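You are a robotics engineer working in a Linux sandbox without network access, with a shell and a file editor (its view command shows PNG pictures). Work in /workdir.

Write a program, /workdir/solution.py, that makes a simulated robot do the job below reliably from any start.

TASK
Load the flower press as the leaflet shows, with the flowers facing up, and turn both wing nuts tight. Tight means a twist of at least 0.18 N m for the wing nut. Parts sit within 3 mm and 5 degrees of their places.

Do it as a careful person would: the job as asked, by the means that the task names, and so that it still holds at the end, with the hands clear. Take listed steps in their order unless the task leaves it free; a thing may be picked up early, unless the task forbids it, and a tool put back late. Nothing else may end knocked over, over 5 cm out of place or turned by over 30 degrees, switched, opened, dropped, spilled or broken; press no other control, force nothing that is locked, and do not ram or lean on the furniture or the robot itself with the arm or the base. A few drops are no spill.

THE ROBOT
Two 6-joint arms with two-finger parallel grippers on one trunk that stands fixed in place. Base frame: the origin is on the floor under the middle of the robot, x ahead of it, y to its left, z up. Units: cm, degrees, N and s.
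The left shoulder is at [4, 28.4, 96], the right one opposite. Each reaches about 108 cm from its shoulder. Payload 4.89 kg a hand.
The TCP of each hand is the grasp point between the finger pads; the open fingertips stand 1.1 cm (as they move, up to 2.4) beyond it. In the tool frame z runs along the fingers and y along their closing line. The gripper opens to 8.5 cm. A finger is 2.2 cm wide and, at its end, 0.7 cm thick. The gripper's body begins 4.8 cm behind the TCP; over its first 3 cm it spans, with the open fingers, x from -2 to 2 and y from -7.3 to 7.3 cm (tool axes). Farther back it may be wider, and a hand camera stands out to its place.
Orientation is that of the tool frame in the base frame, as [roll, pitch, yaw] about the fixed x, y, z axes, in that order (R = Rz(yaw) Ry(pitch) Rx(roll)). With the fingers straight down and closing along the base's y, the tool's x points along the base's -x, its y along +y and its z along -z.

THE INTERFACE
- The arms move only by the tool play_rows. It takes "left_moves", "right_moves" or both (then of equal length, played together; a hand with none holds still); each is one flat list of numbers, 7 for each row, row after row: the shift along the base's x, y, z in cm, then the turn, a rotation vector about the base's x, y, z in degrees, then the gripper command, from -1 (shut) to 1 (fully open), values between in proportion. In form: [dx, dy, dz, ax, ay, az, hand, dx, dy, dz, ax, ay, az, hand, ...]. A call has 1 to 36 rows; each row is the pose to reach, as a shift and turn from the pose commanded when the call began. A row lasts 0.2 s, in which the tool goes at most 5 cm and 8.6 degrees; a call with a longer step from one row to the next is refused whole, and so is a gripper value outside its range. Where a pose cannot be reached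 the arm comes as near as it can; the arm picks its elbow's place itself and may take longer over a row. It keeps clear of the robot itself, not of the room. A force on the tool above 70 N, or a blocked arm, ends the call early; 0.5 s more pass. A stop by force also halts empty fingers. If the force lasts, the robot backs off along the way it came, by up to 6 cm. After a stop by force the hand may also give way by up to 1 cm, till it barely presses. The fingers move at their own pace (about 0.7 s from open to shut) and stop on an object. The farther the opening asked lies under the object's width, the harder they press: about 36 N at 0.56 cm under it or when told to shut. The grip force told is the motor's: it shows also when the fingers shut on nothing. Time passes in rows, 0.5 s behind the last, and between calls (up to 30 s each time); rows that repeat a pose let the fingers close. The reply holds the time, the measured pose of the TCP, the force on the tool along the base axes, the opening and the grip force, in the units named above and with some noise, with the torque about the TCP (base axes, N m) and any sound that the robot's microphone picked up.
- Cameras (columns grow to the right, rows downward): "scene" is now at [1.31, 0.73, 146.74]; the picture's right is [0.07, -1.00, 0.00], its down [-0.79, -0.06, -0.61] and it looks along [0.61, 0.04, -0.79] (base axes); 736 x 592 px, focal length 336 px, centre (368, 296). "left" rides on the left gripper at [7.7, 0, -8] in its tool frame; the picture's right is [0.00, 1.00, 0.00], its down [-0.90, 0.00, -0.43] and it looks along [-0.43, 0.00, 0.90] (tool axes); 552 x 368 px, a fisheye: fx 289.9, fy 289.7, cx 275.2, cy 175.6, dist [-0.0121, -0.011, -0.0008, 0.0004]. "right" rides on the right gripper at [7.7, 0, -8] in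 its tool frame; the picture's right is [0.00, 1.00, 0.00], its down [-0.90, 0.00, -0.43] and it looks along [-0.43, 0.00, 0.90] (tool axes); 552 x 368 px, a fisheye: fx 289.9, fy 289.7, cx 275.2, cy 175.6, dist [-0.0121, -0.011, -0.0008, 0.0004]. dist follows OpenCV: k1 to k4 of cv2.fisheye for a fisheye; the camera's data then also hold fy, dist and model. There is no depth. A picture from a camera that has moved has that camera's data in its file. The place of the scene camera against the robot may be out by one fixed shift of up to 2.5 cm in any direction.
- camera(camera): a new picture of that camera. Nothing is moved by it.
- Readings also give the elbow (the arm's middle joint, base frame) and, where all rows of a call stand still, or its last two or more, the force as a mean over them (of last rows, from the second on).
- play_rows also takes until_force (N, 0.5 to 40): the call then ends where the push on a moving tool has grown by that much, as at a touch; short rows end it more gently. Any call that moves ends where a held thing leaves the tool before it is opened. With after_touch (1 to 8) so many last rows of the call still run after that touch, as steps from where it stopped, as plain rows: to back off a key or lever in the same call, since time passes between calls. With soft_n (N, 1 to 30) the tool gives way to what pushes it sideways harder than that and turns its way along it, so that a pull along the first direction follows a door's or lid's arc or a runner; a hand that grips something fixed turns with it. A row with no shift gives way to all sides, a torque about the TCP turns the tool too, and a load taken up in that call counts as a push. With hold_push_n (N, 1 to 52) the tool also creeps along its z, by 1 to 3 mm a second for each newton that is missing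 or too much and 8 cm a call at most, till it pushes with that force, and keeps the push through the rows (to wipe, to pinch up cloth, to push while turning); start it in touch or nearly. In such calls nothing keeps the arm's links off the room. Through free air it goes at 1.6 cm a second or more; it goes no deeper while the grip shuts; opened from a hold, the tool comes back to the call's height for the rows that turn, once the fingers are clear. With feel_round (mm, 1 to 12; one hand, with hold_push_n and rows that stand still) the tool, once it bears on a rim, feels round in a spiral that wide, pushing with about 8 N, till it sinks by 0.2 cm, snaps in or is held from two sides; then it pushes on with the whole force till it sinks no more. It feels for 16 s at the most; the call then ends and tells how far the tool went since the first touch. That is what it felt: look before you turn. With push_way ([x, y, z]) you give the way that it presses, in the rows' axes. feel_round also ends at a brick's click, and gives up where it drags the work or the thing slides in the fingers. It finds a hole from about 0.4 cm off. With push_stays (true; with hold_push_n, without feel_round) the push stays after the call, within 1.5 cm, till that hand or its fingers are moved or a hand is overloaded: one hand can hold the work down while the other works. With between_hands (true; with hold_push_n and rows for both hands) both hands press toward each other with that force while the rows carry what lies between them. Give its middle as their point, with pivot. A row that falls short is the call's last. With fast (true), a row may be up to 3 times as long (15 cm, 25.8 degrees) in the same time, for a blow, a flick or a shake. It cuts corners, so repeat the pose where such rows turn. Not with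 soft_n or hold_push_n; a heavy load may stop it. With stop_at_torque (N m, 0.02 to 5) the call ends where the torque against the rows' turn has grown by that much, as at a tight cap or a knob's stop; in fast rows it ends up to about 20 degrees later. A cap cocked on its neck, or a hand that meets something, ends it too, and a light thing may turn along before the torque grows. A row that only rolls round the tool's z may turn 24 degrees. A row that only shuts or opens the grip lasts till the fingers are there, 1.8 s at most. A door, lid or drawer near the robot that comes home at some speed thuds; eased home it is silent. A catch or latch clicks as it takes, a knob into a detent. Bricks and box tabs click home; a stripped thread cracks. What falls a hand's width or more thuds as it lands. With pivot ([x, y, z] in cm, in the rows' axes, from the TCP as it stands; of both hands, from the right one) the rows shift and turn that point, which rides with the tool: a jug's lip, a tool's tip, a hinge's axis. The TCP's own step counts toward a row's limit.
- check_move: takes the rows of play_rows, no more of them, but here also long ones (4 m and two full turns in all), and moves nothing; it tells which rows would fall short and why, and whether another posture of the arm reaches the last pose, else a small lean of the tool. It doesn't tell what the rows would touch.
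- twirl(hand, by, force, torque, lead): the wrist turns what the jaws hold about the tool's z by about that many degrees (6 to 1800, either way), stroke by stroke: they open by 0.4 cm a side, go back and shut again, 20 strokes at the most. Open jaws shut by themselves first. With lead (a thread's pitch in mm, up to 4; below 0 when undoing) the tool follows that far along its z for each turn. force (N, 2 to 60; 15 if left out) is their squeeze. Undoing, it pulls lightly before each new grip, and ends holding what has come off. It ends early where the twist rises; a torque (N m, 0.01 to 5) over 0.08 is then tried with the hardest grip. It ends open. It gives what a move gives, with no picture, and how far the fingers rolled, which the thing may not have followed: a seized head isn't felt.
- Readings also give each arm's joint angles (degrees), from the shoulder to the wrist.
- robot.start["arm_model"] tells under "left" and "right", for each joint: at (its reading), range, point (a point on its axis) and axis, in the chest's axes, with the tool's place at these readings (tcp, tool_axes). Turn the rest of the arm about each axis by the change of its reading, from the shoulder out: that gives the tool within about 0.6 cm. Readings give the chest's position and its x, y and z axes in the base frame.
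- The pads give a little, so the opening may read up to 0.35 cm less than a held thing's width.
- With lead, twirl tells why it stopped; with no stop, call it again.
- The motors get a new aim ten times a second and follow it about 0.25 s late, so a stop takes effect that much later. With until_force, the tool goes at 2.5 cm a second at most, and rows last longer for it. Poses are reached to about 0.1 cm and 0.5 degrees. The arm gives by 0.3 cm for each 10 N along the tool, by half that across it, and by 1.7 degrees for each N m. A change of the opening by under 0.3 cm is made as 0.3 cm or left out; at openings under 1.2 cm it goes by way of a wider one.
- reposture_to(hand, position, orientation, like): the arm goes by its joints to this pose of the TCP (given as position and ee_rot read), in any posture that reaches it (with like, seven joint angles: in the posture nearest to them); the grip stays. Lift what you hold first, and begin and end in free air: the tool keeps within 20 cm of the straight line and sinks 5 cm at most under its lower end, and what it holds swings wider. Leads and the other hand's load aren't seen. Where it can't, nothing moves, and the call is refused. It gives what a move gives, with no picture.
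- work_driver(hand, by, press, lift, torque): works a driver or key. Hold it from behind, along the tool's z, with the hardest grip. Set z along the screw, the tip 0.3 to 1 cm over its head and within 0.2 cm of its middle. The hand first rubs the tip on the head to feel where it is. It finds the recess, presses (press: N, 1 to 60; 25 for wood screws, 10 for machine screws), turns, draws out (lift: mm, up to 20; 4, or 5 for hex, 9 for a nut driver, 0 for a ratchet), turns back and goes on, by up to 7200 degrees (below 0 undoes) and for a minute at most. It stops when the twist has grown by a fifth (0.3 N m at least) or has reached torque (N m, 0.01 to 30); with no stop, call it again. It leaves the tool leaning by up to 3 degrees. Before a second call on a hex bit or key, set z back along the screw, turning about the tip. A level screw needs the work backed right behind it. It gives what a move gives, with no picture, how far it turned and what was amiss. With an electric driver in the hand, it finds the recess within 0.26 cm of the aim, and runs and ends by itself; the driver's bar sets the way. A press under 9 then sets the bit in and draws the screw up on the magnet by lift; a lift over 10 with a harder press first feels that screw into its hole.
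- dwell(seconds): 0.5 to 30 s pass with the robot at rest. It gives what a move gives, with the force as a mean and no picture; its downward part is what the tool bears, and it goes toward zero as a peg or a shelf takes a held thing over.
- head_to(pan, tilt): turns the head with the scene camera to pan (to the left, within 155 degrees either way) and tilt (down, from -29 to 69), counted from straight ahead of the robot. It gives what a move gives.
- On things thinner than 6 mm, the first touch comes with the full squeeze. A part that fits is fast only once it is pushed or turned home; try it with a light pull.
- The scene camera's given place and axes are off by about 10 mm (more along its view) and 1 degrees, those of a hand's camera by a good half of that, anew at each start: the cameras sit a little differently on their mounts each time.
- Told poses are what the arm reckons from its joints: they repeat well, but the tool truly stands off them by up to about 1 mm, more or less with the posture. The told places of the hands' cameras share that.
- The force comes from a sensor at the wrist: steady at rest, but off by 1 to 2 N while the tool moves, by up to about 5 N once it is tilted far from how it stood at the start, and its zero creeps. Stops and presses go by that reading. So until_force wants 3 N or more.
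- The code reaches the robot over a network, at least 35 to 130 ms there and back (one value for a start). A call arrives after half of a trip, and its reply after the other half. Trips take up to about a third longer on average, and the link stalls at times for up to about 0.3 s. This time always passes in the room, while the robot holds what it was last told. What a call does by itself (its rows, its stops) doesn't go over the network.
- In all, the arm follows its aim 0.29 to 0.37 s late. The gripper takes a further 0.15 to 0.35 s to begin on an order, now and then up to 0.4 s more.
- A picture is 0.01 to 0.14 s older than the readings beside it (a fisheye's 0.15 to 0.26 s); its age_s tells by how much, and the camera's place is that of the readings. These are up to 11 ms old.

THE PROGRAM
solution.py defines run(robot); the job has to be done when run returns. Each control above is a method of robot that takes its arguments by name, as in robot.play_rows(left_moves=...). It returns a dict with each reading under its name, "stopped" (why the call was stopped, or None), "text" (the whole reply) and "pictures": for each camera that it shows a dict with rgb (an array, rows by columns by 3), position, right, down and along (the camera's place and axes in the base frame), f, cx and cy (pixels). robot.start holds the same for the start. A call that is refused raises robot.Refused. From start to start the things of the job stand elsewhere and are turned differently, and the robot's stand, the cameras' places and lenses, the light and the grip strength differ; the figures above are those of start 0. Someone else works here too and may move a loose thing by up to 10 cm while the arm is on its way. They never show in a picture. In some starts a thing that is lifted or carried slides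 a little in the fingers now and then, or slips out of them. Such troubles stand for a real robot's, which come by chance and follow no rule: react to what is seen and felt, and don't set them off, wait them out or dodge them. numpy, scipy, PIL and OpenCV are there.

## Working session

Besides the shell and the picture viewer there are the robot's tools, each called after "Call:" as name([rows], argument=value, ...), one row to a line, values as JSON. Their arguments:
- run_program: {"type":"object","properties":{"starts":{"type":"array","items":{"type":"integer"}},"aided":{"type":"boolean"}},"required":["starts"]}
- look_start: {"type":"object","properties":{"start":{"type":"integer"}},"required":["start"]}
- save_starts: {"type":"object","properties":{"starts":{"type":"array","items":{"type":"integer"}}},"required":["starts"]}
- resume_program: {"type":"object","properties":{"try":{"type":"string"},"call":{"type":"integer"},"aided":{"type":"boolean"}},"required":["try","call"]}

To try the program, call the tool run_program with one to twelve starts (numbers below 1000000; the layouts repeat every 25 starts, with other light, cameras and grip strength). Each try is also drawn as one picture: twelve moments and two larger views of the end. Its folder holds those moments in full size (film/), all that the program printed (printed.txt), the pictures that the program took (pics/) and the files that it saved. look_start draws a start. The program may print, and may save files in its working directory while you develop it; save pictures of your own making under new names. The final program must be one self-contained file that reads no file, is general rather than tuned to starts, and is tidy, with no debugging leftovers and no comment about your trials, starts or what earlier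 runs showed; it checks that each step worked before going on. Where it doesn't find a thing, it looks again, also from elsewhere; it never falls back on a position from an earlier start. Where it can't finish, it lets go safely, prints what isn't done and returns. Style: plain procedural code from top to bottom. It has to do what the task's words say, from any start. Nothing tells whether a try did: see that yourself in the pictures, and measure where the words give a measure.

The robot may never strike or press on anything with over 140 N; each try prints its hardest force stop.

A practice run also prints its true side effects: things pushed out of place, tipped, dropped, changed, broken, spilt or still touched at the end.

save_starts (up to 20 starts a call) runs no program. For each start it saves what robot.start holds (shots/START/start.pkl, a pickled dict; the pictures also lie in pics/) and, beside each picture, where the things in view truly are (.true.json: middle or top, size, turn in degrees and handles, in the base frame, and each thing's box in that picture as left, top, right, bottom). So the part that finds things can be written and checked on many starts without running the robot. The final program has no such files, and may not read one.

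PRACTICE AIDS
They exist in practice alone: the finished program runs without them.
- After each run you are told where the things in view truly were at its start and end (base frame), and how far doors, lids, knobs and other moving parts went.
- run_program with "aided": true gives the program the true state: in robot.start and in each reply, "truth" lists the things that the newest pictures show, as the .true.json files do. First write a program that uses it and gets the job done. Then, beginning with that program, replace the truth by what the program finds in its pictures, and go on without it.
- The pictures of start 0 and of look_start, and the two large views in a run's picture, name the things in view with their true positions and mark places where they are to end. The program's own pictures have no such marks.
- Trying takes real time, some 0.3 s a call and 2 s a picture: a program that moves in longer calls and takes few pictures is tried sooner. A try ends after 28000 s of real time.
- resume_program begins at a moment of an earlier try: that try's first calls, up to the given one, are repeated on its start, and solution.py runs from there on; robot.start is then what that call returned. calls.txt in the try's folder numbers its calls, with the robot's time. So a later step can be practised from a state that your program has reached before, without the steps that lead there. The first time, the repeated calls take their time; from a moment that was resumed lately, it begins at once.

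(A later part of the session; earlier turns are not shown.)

View /workdir/m.png

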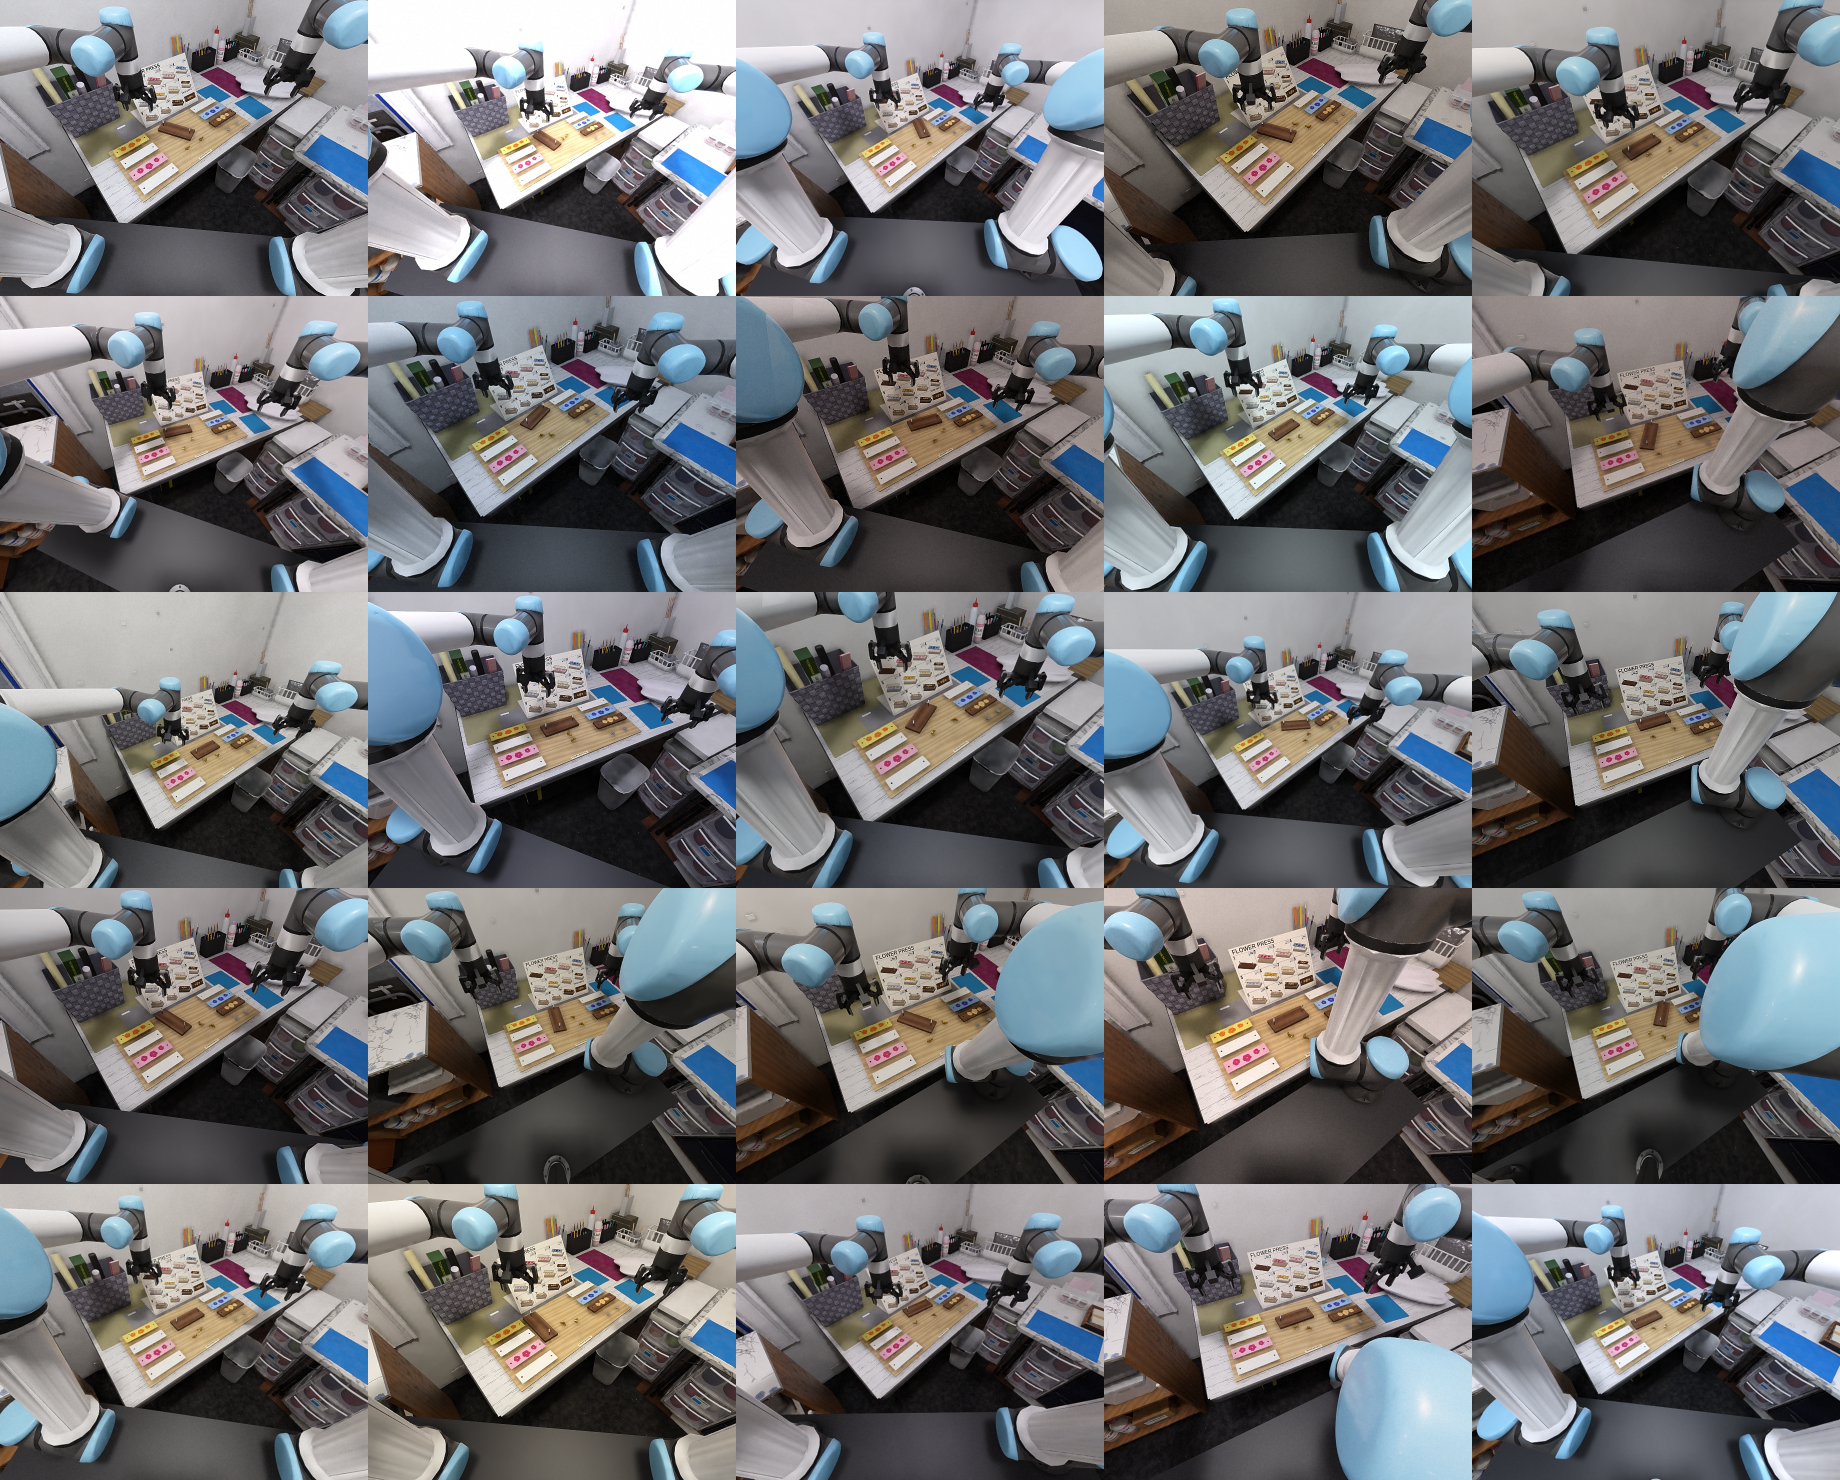

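```bash
cd /workdir; cat > lib0.py <<'E'
import numpy as np, cv2, pickle, json
from scipy.spatial.transform import Rotation as Rot
class S: pass
def init(robot):
    S.robot=robot; S.last=robot.start; S.grip={'left':1.0,'right':1.0}
    S.pose={h:(np.array(robot.start[h+'_position'],float),Rot.from_euler('xyz',robot.start[h+'_ee_rot'],degrees=True)) for h in ('left','right')}
def down(yaw,tilt=0):
    # yaw: the way the camera looks; tilt>0 leans the fingers forward
    return Rot.from_euler('z',yaw,degrees=True)*Rot.from_euler('y',-tilt,degrees=True)*Rot.from_euler('xyz',[180,0,180],degrees=True)
def move(h,p=None,R=None,g=None,step=4.0,astep=8.0,extra=0,**kw):
    p0,R0=S.pose[h]
    p=p0 if p is None else np.array(p,float); R=R0 if R is None else R
    if g is not None: S.grip[h]=g
    rv=(R*R0.inv()).as_rotvec(degrees=True); d=p-p0
    n=max(1,int(np.ceil(max(np.linalg.norm(d)/step,np.linalg.norm(rv)/astep))))
    rows=[]
    for i in list(range(1,n+1))+[n]*extra: rows+=[*(d*i/n),*(rv*i/n),S.grip[h]]
    r=S.robot.play_rows(**{h+'_moves':[float(x) for x in rows]},**kw)
    S.last=r
    pm=np.array(r[h+'_position'])
    if r['stopped'] or np.linalg.norm(pm-p)>0.5:
        print('STOP',r['stopped'],pm,p,r['text'][:300])
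        S.pose[h]=(pm,Rot.from_euler('xyz',r[h+'_ee_rot'],degrees=True))
    else: S.pose[h]=(p,R)
    return r
def snap(h,name):
    r=S.robot.camera(camera=h)
    pickle.dump(r,open(name+'.pkl','wb'))
    cv2.imwrite(name+'.png',r['pictures'][h]['rgb'][:,:,::-1])
    return r
E
cat lib0.py > solution.py; cat >> solution.py <<'E'
def run(robot):
    init(robot)
    move('left',[45,5,105])
    r=move('right',[52,-46,100],down(0,35)); print(r['text'],list(r.keys()),list(r['pictures']))
    snap('right','leaf0')
    move('right',[57,-46,93],down(0,35)); snap('right','leaf1')
    move('right',[57,-36,93],down(0,35)); snap('right','leaf2')
    move('right',[57,-56,93],down(0,35)); snap('right','leaf3')
    move('right',[56,-56,85],down(0,35)); snap('right','leaf4')
    move('right',[56,-46,88],down(0,35)); snap('right','leaf5')
    move('right',[56,-36,86],down(0,35)); snap('right','leaf6')
    move('right',[49,-38,90],down(0,0)); snap('right','base0')
    move('right',[49,-38,84],down(0,0)); snap('right','base1')
    move('right',[38,-36.5,84],down(0,0)); snap('right','nuts0')
    move('right',[37,-39,79],down(0,0)); snap('right','nuts1')
    move('right',[42,-33.6,79],down(0,0)); snap('right','nuts2')
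    move('right',[38,-36.5,86],down(0,0))
    move('right',[36,-64.5,86],down(0,0)); snap('right','wash0')
    move('right',[33,-60.5,80],down(0,0)); snap('right','wash1')
    move('right',[40,-64.5,86],down(0,0))
    move('right',[46,-64.5,83],down(-90,0)); snap('right','plate0')
    move('right',[46,-55,83],down(-90,35)); snap('right','plate1')
    move('right',[46,-55,95],down(0,0))
E
```

```text
(no output)
```

Call:
run_program(starts=[18], aided=true)

```text
start 18: the program ran to its end; ended at 36 s after 36 calls; force stops 0; side effects: none; picture: runs/004_start18/film.png
truly, at the start (base frame, cm): press base middle [49.0, -38.0, 78.2], turned -90.0 degrees; pink flower blotter middle [39.9, -11.5, 76.2], turned -90.0 degrees; plain blotter middle [48.3, -11.5, 76.2], turned -90.0 degrees; blue flower blotter middle [48.3, -64.5, 76.2], turned -90.0 degrees; plain blotter middle [31.5, -11.5, 76.2], turned -90.0 degrees; yellow flower blotter middle [56.7, -11.5, 76.3], turned -90.0 degrees; plain blotter middle [56.7, -64.5, 76.3], turned -90.0 degrees; press plate middle [39.9, -64.5, 76.6], turned -90.0 degrees; washer middle [32.0, -60.5, 75.9], turned -90.0 degrees; washer middle [32.0, -68.5, 75.9], turned -90.0 degrees; wing nut middle [35.8, -39.1, 75.7], turned -2.0 degrees; wing nut middle [40.5, -33.6, 75.8], turned 28.0 degrees; flower press leaflet middle [73.5, -46.0, 87.4], turned -90.0 degrees; cling film box middle [85.4, -0.5, 93.2], turned -180.0 degrees; stencil wallet middle [85.0, -14.5, 90.7], turned -180.0 degrees; baking paper roll middle [86.5, -5.5, 88.8], turned -180.0 degrees
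truly, at the end (base frame, cm): press base middle [49.0, -38.0, 78.2], turned -90.0 degrees; pink flower blotter middle [39.9, -11.5, 76.2], turned -90.0 degrees; plain blotter middle [48.3, -11.5, 76.2], turned -90.0 degrees; blue flower blotter middle [48.3, -64.5, 76.2], turned -90.0 degrees; plain blotter middle [31.5, -11.5, 76.2], turned -90.0 degrees; yellow flower blotter middle [56.7, -11.5, 76.3], turned -90.0 degrees; plain blotter middle [56.7, -64.5, 76.3], turned -90.0 degrees; press plate middle [39.9, -64.5, 76.6], turned -90.0 degrees; washer middle [32.0, -60.5, 75.9], turned -90.0 degrees; washer middle [32.0, -68.5, 75.9], turned -90.0 degrees; wing nut middle [35.8, -39.1, 75.7], turned -2.0 degrees; wing nut middle [40.5, -33.6, 75.8], turned 28.0 degrees; grey silicone mat middle [52.8, -40.2, 74.1], turned 180.0 degrees; flower pressing board middle [44.0, -38.0, 75.1], turned -90.0 degrees; flower press leaflet middle [73.5, -46.0, 87.4], turned -90.0 degrees; large blue mat middle [63.0, -81.2, 74.0], turned 177.0 degrees
clock: 3.5
left_position: [45.0, 4.99, 104.98]
left_ee_rot: [-180.0, 0.0, 180.0]
left_force: [0.7, -0.1, -0.3]
left_ft_torque: [0.02, 0.1, -0.01]
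left_gripper_width: 8.52
left_gripper_force: 0.0
left_joint angles: [29.1, 5.3, 0.0, 98.2, 103.5, 90.0, 29.1]
left_elbow: [9.1, 39.49, 138.3]
right_position: [52.0, -46.02, 99.98]
right_ee_rot: [-179.9, 34.9, -179.9]
right_force: [0.6, -0.7, 0.8]
right_ft_torque: [0.13, 0.16, 0.1]
right_gripper_width: 8.52
right_gripper_force: 0.0
right_joint angles: [-31.5, -15.6, 0.0, 140.1, 155.4, 72.6, -26.8]
right_elbow: [-3.4, -35.39, 136.88]
right joints allow a turn about the tool's z of: [200.0, -140.0]
chest position: [0.0, -0.01, 96.02]
chest axes: [[1.0, 0.0, -0.0001], [0.0, 1.0, 0.0001], [0.0001, -0.0001, 1.0]]
head pan, tilt: [-31.5, 54.8] ['stopped', 'text', 'clock', 'left_position', 'left_ee_rot', 'left_force', 'left_ft_torque', 'left_gripper_width', 'left_gripper_force', 'left_joint angles', 'left_elbow', 'right_position', 'right_ee_rot', 'right_force', 'right_ft_torque', 'right_gripper_width', 'right_gripper_force', 'right_joint angles', 'right_elbow', "right joints allow a turn about the tool's z of", 'chest position', 'chest axes', 'head pan, tilt', 'truth', 'pictures'] []
```

```bash
cd /workdir; ls runs/004_start18 runs/004_start18/*/ | head -100; cat > mont.py <<'E'
import sys,cv2,numpy as np
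# mont.py out cols scale rot files...
out,cols,sc,rot=sys.argv[1],int(sys.argv[2]),float(sys.argv[3]),int(sys.argv[4])
ims=[]
for f in sys.argv[5:]:
    im=cv2.imread(f)
    if rot: im=im[::-1,::-1].copy()
    im=cv2.resize(im,None,fx=sc,fy=sc,interpolation=cv2.INTER_CUBIC if sc>1 else cv2.INTER_AREA)
    cv2.putText(im,f.split('/')[-1][:-4],(4,14),0,0.5,(0,255,0),1)
    ims.append(im)
H=max(i.shape[0] for i in ims);W=max(i.shape[1] for i in ims)
ims=[cv2.copyMakeBorder(i,0,H-i.shape[0],0,W-i.shape[1],0) for i in ims]
while len(ims)%cols: ims.append(np.zeros_like(ims[0]))
cv2.imwrite(out,np.vstack([np.hstack(ims[i:i+cols]) for i in range(0,len(ims),cols)]))
E
d=runs/004_start18; python3 mont.py m.png 2 1.7 1 $(find $d -name 'leaf[0-3].png'|sort); python3 mont.py m2.png 2 1.7 1 $(find $d -name 'leaf[4-6].png'|sort)
```

```text
runs/004_start18:
base0.pkl
base0.png
base1.pkl
base1.png
calls.txt
film
film.png
leaf0.pkl
leaf0.png
leaf1.pkl
leaf1.png
leaf2.pkl
leaf2.png
leaf3.pkl
leaf3.png
leaf4.pkl
leaf4.png
leaf5.pkl
leaf5.png
leaf6.pkl
leaf6.png
nuts0.pkl
nuts0.png
nuts1.pkl
nuts1.png
nuts2.pkl
nuts2.png
pics
plate0.pkl
plate0.png
plate1.pkl
plate1.png
printed.txt
solution.py
wash0.pkl
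wash0.png
wash1.pkl
wash1.png

runs/004_start18/film/:
00_0s.png
01_5s.png
02_5s.png
03_10s.png
04_15s.png
05_15s.png
06_21s.png
07_21s.png
08_26s.png
09_32s.png
10_32s.png
11_36s.png

runs/004_start18/pics/:
000_left.json
000_left.png
000_right.json
000_right.png
000_scene.json
000_scene.png
003_right.json
003_right.png
006_right.json
006_right.png
008_right.json
008_right.png
010_right.json
010_right.png
012_right.json
012_right.png
015_right.json
015_right.png
017_right.json
017_right.png
019_right.json
019_right.png
022_right.json
022_right.png
024_right.json
024_right.png
026_right.json
026_right.png
029_right.json
029_right.png
032_right.json
032_right.png
035_right.json
035_right.png
038_right.json
038_right.png
041_right.json
041_right.png
```

View /workdir/m.png

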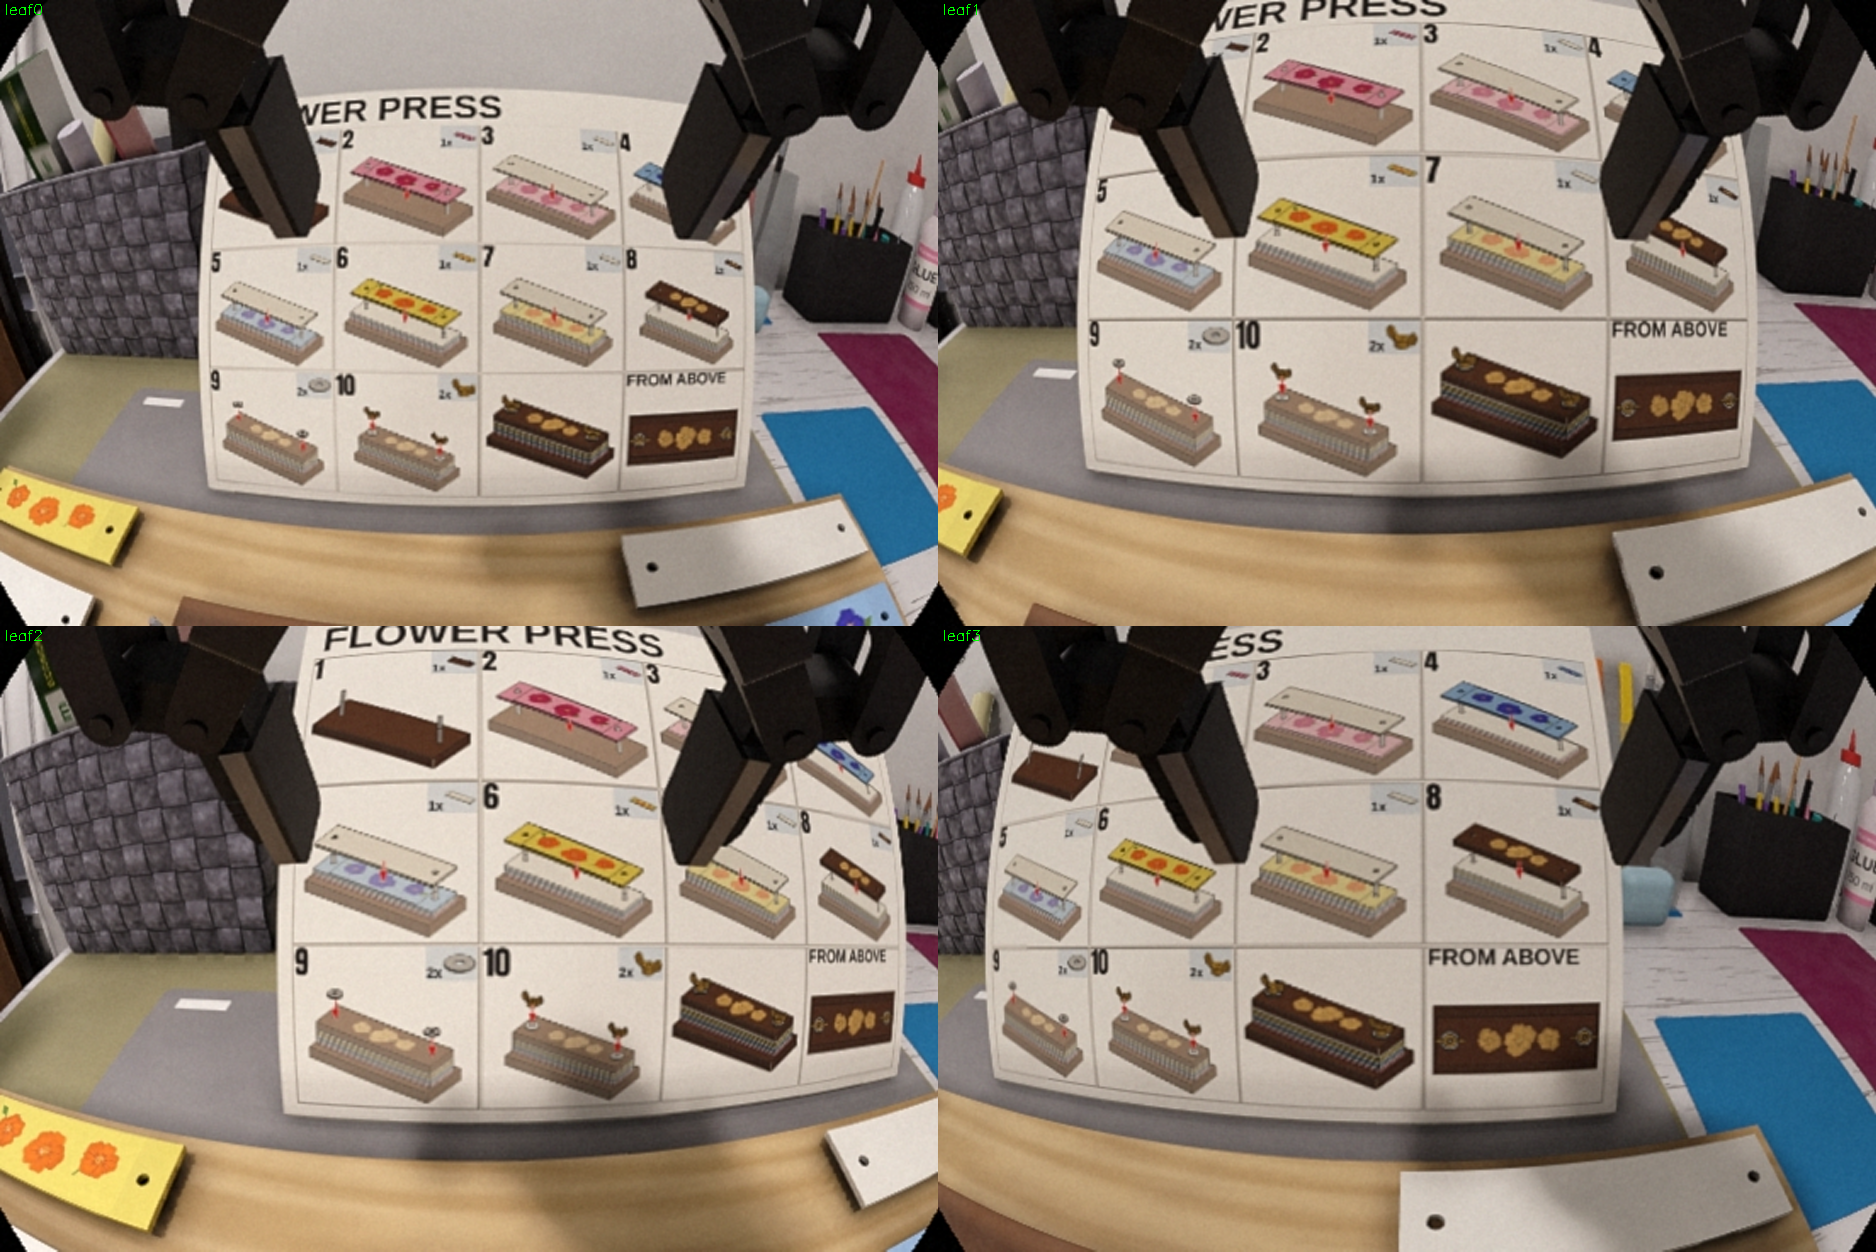

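View /workdir/m2.png

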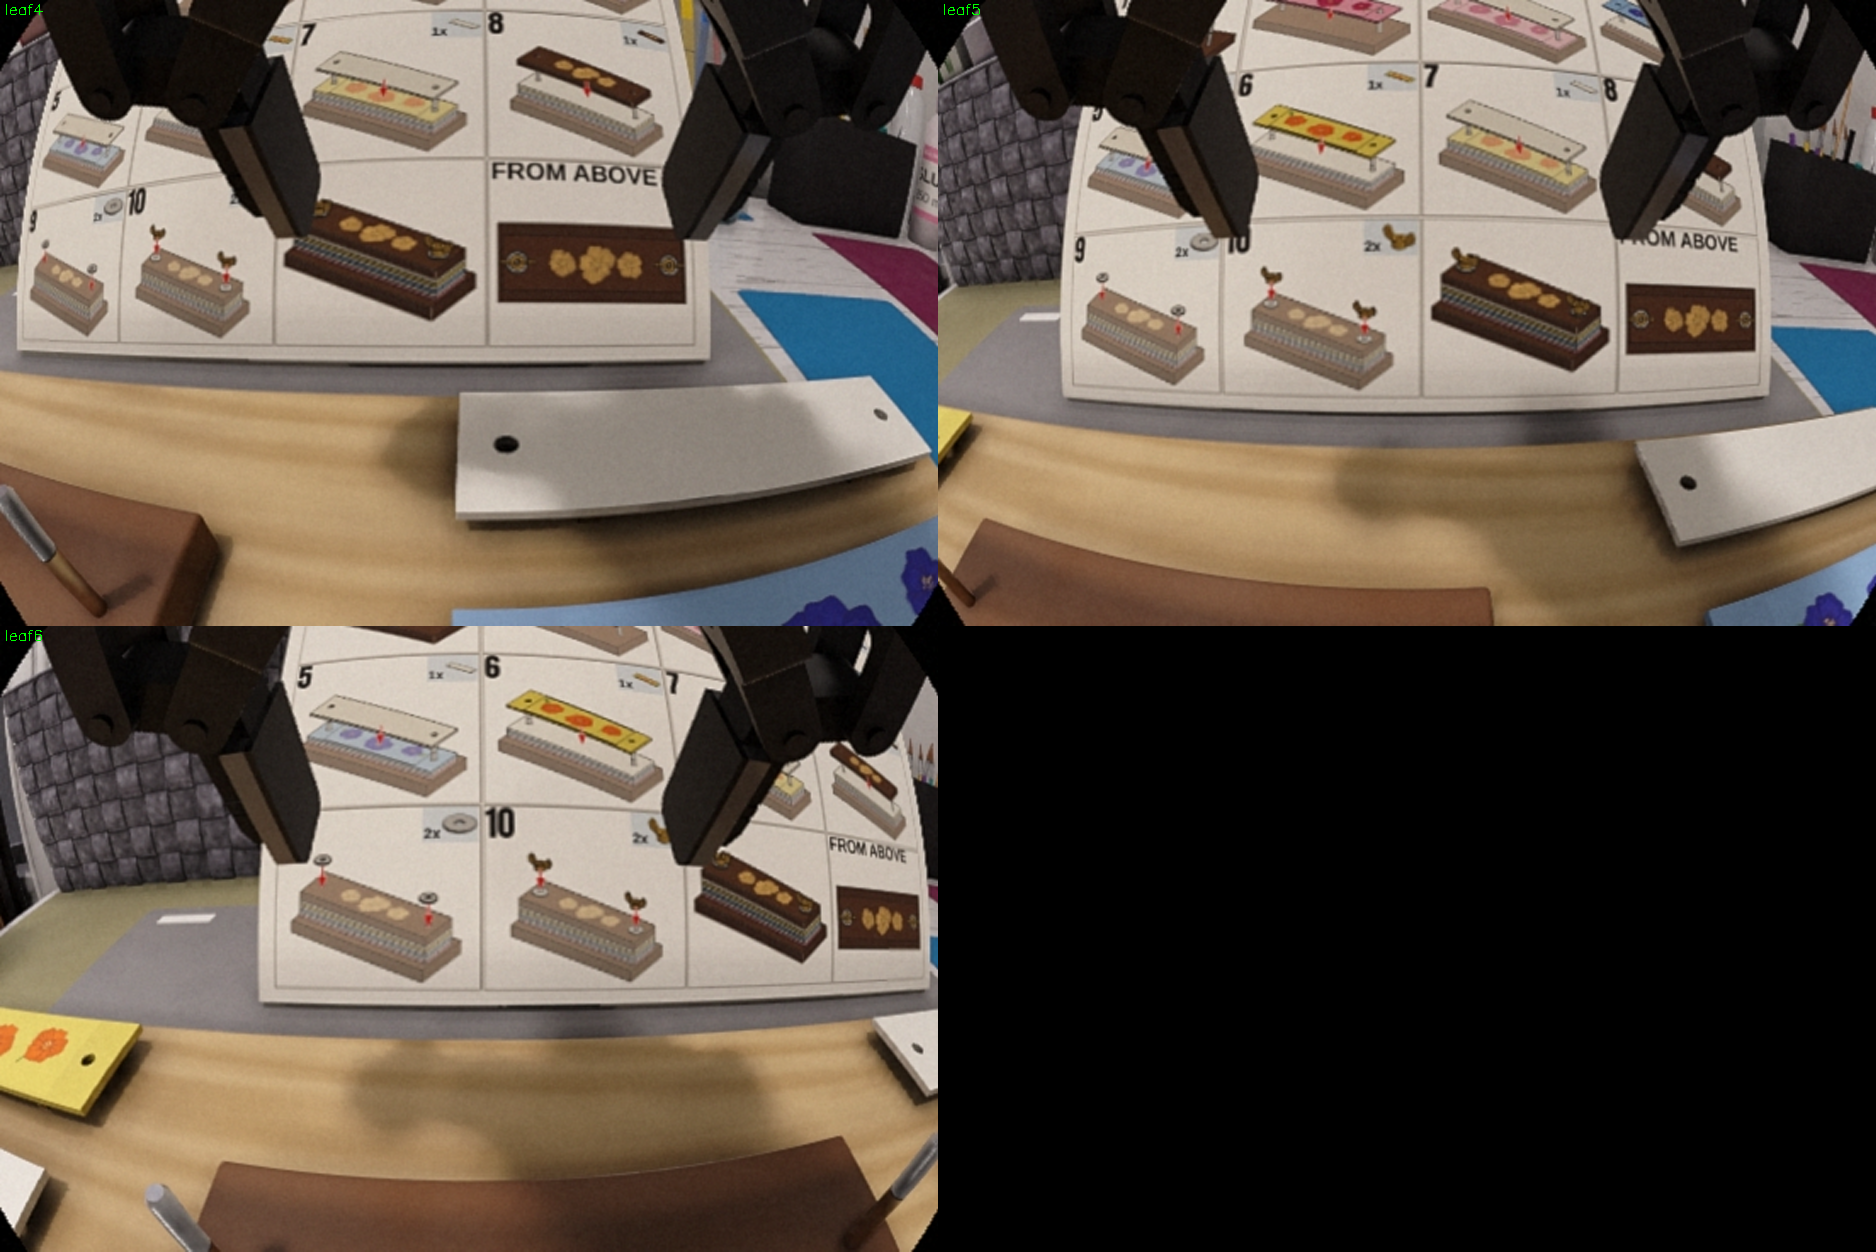

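```bash
cd /workdir; d=runs/004_start18; python3 mont.py m.png 2 1.7 1 $d/base0.png $d/base1.png $d/nuts0.png $d/nuts1.png $d/nuts2.png $d/wash0.png;  python3 mont.py m2.png 2 1.7 1 $d/wash1.png $d/plate0.png $d/plate1.png
```

```text
(no output)
```

View /workdir/m.png

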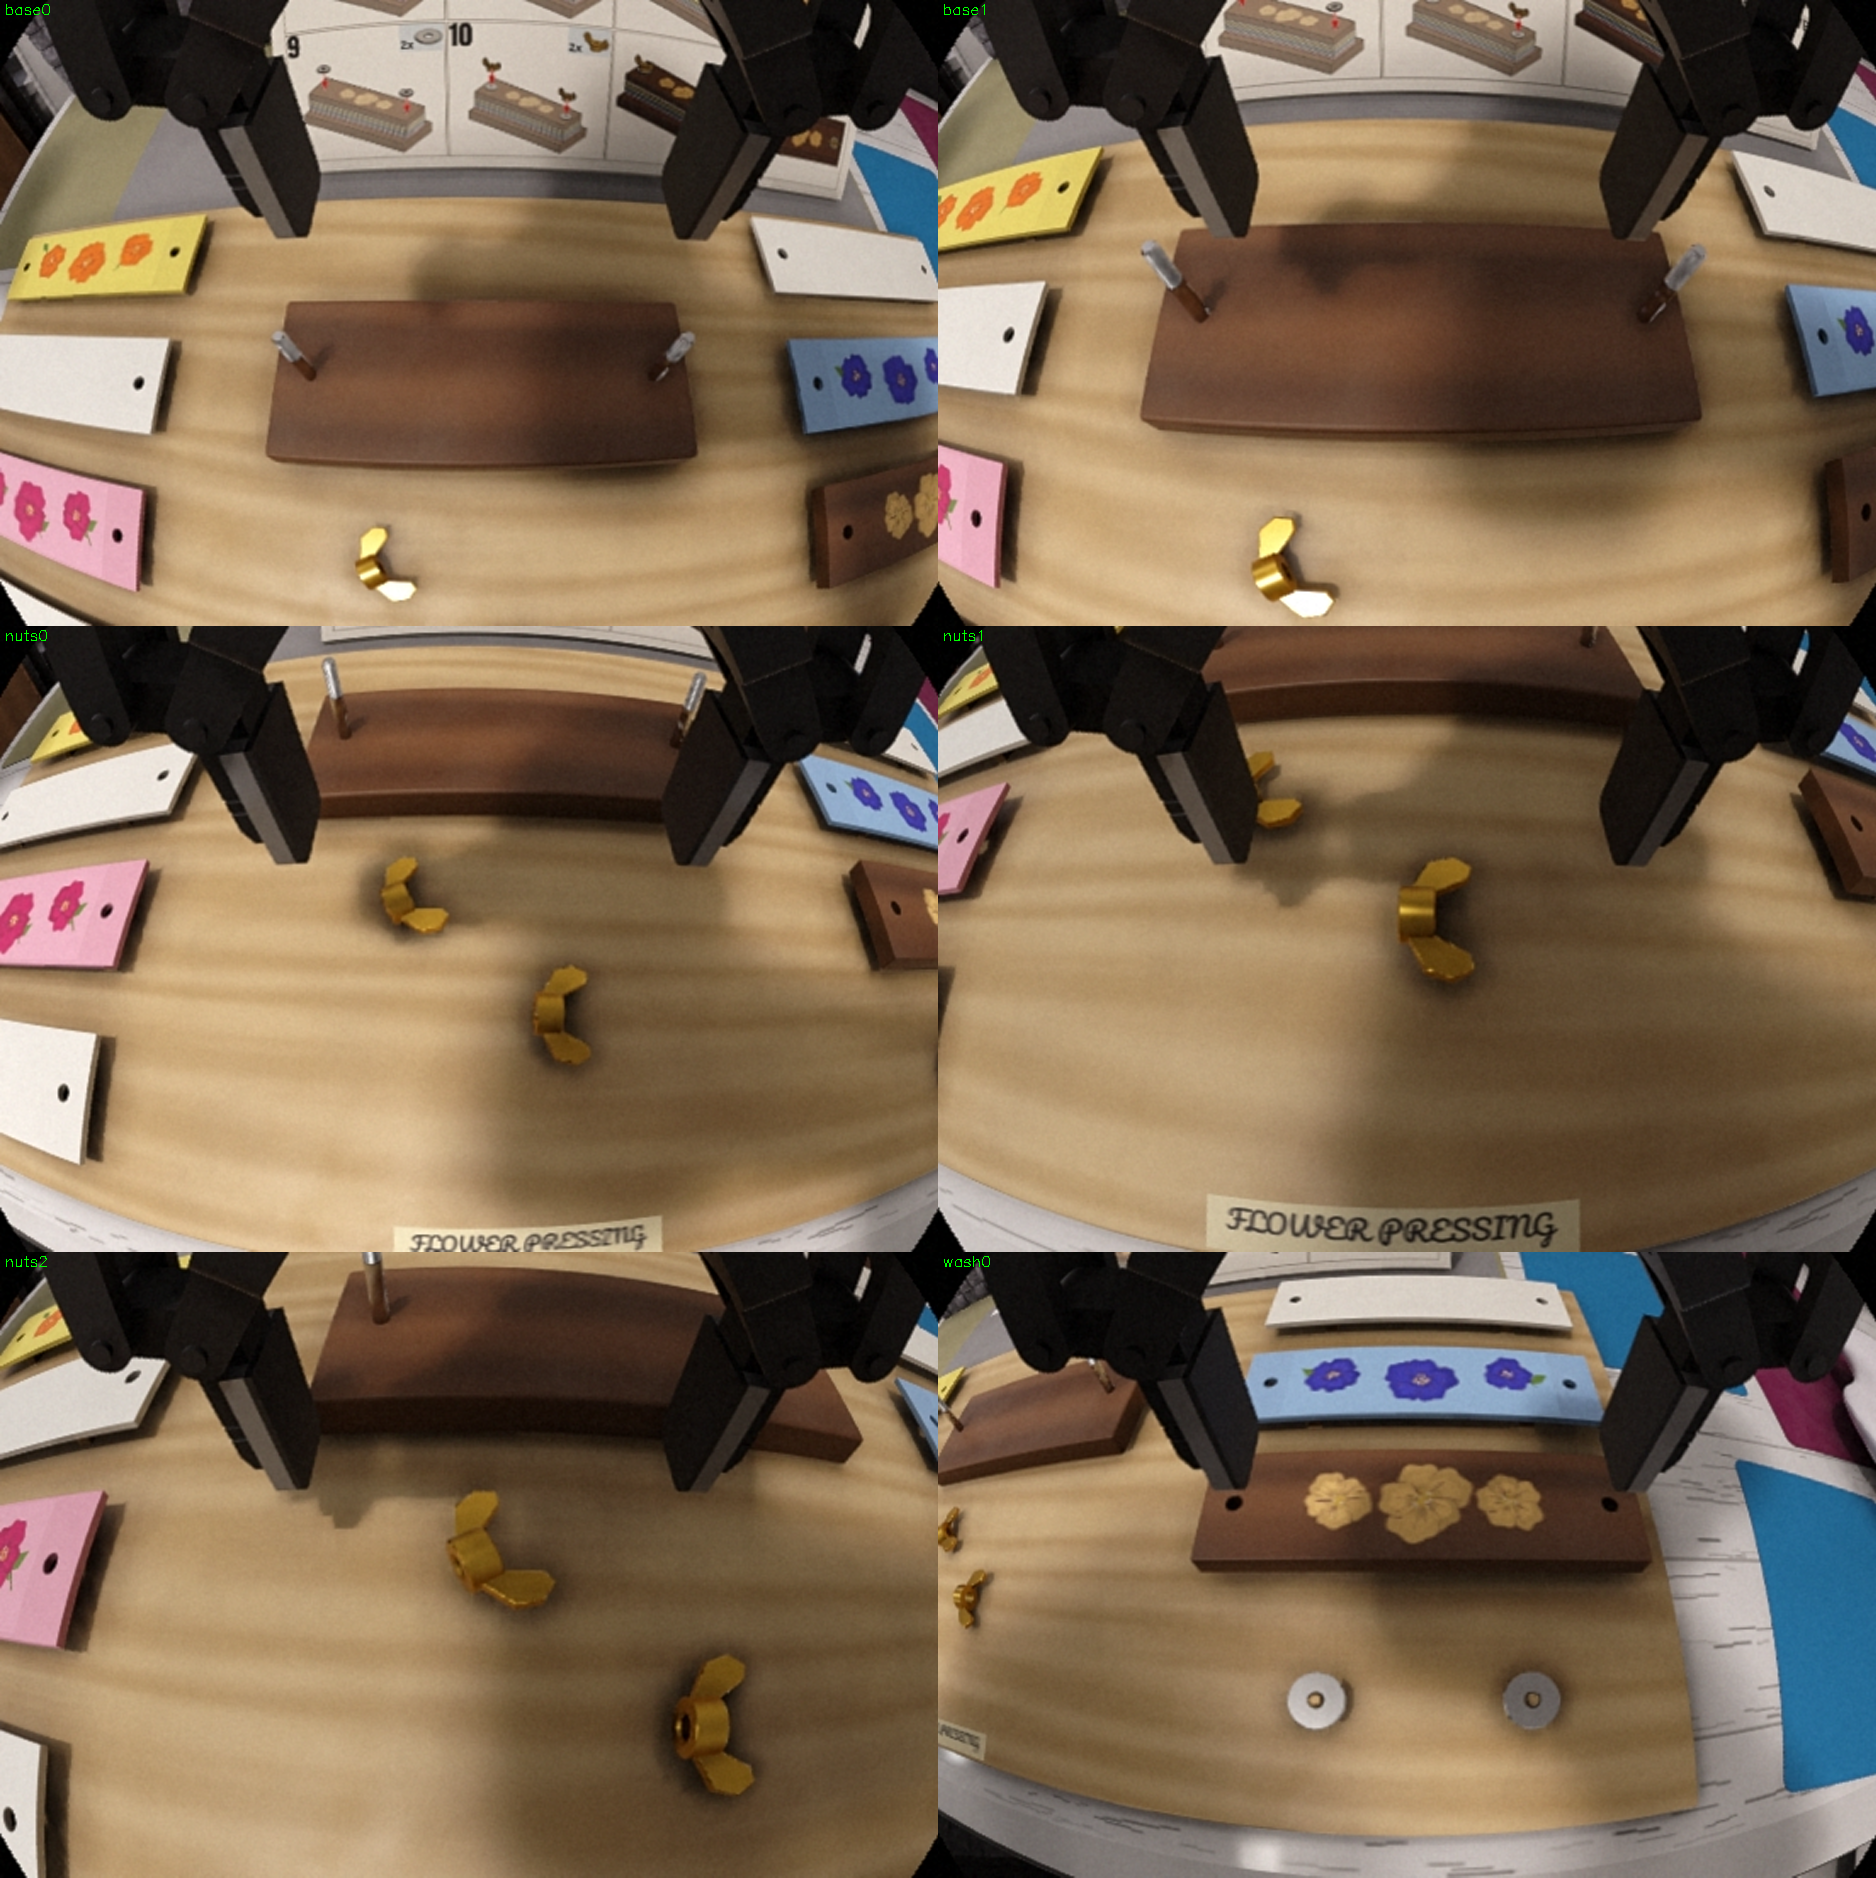

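View /workdir/m2.png

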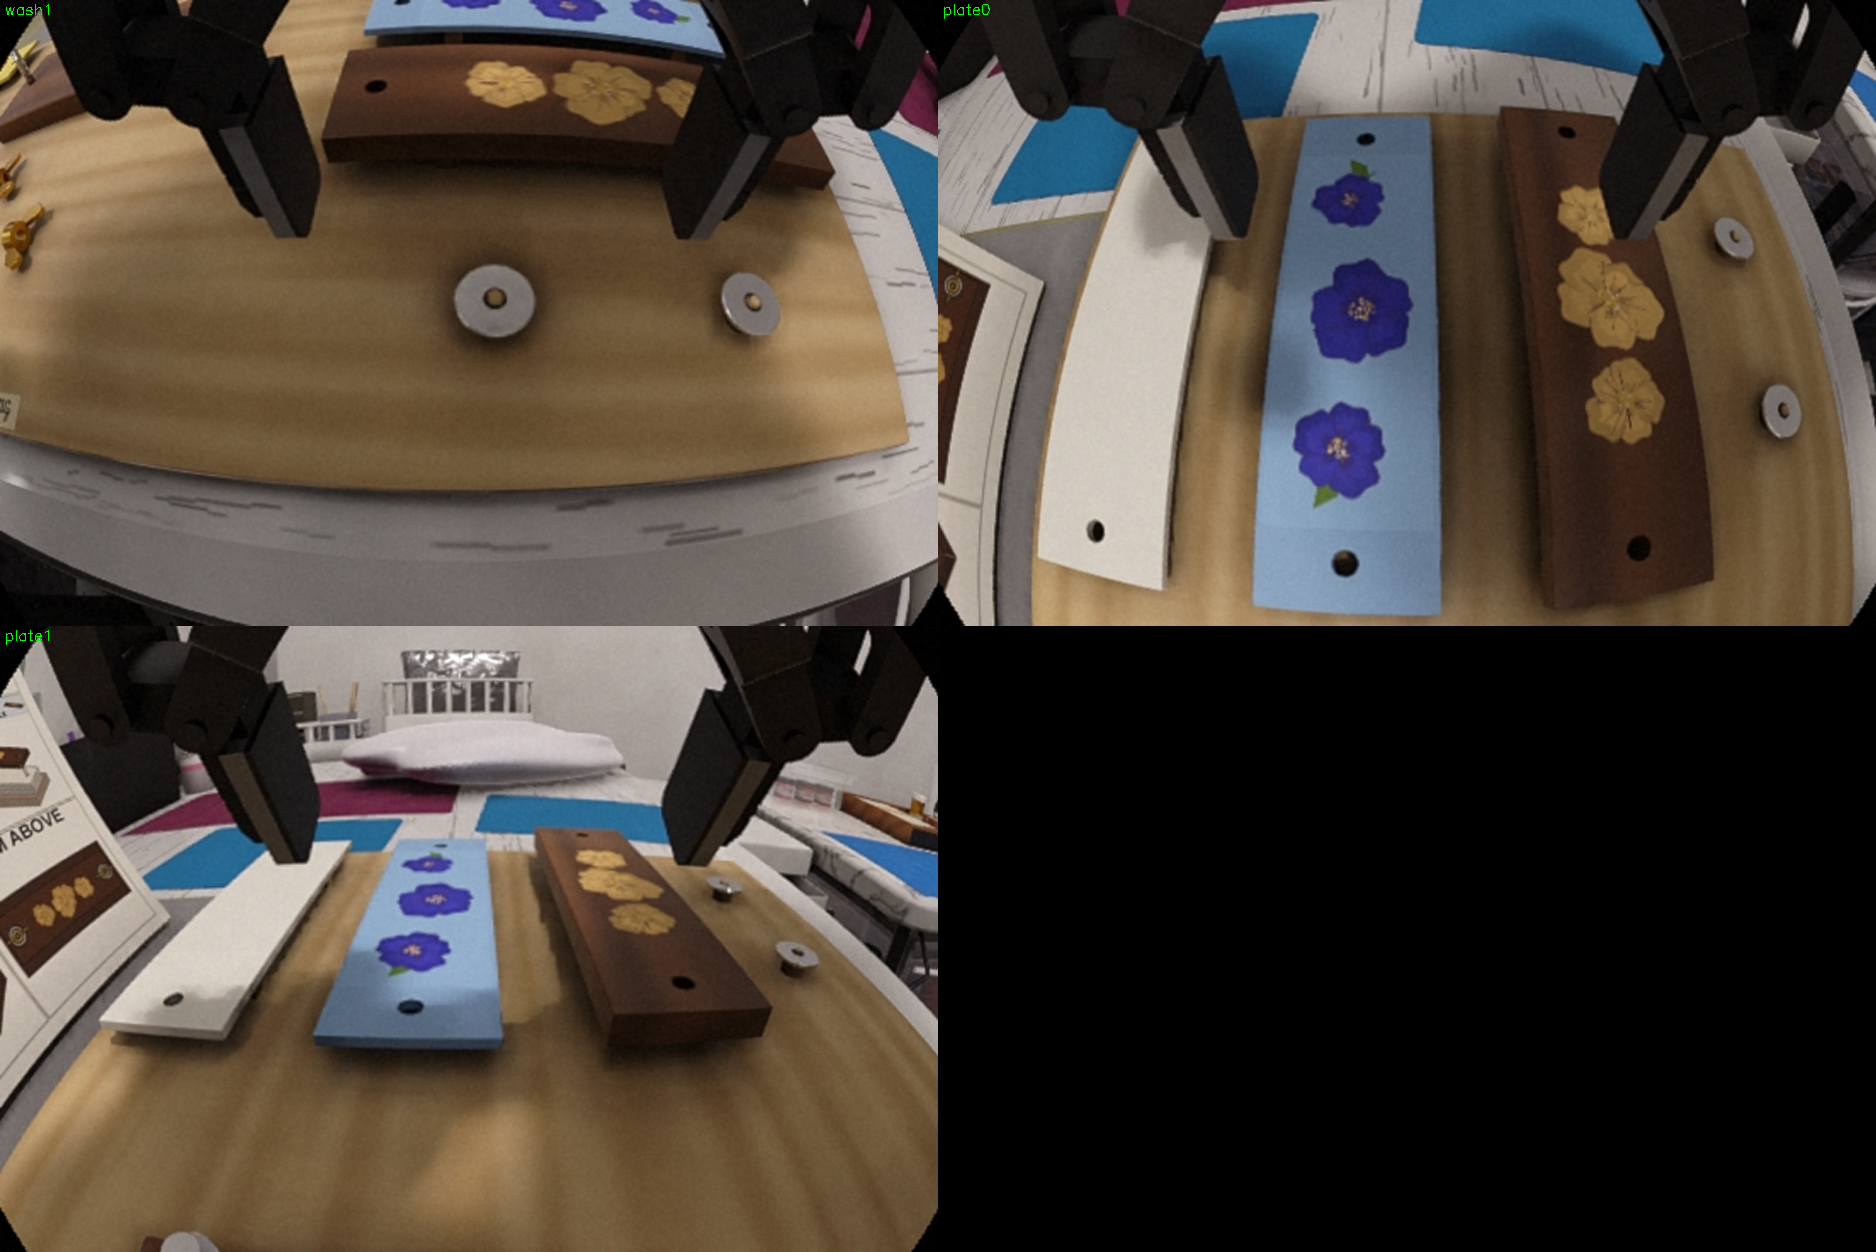

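```bash
cd /workdir; cat runs/004_start18/calls.txt | head -8; cat runs/004_start18/pics/015_right.json; echo; python3 -c "
import pickle
r=pickle.load(open('runs/004_start18/base1.pkl','rb'))
print(r['text']); print({k:v for k,v in r['pictures']['right'].items() if k!='rgb'}); print(r['truth'][:3])"
cat lib0.py > solution.py; cat >> solution.py <<'E'
def go(h,p,R,g=None):
    move(h,p,R,g,extra=2)
def run(robot):
    init(robot)
    move('left',[45,15,105])
    k=0
    def look(c,yaw,tilt,dist):
        nonlocal k
        R=down(yaw,tilt)
        ax=R.apply([-0.43,0,0.9]); ax/=np.linalg.norm(ax)
        p=np.array(c)-ax*dist-R.apply([7.7,0,-8])
        go('right',p,R); snap('right',f'c{k:02d}'); k+=1
    B=[49,-38,77]
    for yaw,tilt,d in [(0,0,24),(0,-25,20),(-45,0,22),(-90,0,22),(-90,-25,20),(-135,0,22),(-90,20,24),(0,15,24),(45,0,22),(90,0,22),(90,-25,20)]:
        look(B,yaw,tilt,d)
    B=[46,-64.5,76.4]
    for yaw,tilt,d in [(90,0,22),(90,-25,18),(45,0,20),(0,0,20),(0,-25,18),(0,15,22),(-45,0,20),(-90,0,18),(-90,-25,18),(-90,20,22),(-160,0,20)]:
        look(B,yaw,tilt,d)
    # straight above a bolt, close
    go('right',[46,-55,92],down(-90))
    go('right',[49,-37.7,84.5],down(-90)); snap('right','bolt0')
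    go('right',[49,-37.7,81],down(-90)); snap('right','bolt1')
    go('right',[49,-37.7,90],down(-90))
    go('right',[46,-30,90],down(0)); 
    go('right',[46,-30,81.5],down(0,20)); snap('right','bolt2')
    go('right',[46,-30,90],down(0,0))
    for g in (1,0.5,0.3,0,-0.3,-0.6,-1):
        r=move('right',g=g,extra=3); print(g,r['right_gripper_width'],r['right_gripper_force']); snap('right',f'g{g}')
    for t in (0.5,0.5,1): print(robot.dwell(seconds=t)['text'])
E
```

```text
1 1.7 s play_rows
2 3.5 s play_rows
3 3.6 s camera
4 5.0 s play_rows
5 5.2 s camera
6 6.5 s play_rows
7 6.7 s camera
8 8.4 s play_rows
{"position": [45.05, -46.02, 90.15], "right": [-0.0026, 1.0, -0.0001], "down": [0.4968, 0.0014, 0.8678], "along": [0.8678, 0.0022, -0.4968], "f": 289.9, "cx": 275.2, "cy": 175.6, "fy": 289.7, "dist": [-0.0121, -0.011, -0.0008, 0.0004], "model": "fisheye", "age_s": 0.226}
taken
{'position': array([ 41.21, -37.95,  91.98]), 'right': array([-0.0028,  1.    , -0.0025]), 'down': array([0.9027, 0.0036, 0.4304]), 'along': array([ 0.4304, -0.001 , -0.9027]), 'f': 289.9, 'cx': 275.2, 'cy': 175.6, 'fy': 289.7, 'dist': array([-0.0121, -0.011 , -0.0008,  0.0004]), 'model': 'fisheye', 'age_s': 0.219}
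[{'name': 'press base', 'centre': [49.0, -38.0, 78.2], 'size': [19.8, 8.0, 6.3], 'yaw': -90.0, 'tilt': 0, 'foot_top_z': [75.0, 81.3]}, {'name': 'pink flower blotter', 'centre': [39.9, -11.5, 76.2], 'size': [19.0, 5.4, 0.4], 'yaw': -90.0, 'tilt': 0, 'foot_top_z': [76.0, 76.4]}, {'name': 'plain blotter', 'centre': [48.3, -11.5, 76.2], 'size': [19.0, 5.4, 0.4], 'yaw': -90.0, 'tilt': 0, 'foot_top_z': [76.0, 76.4]}]
```

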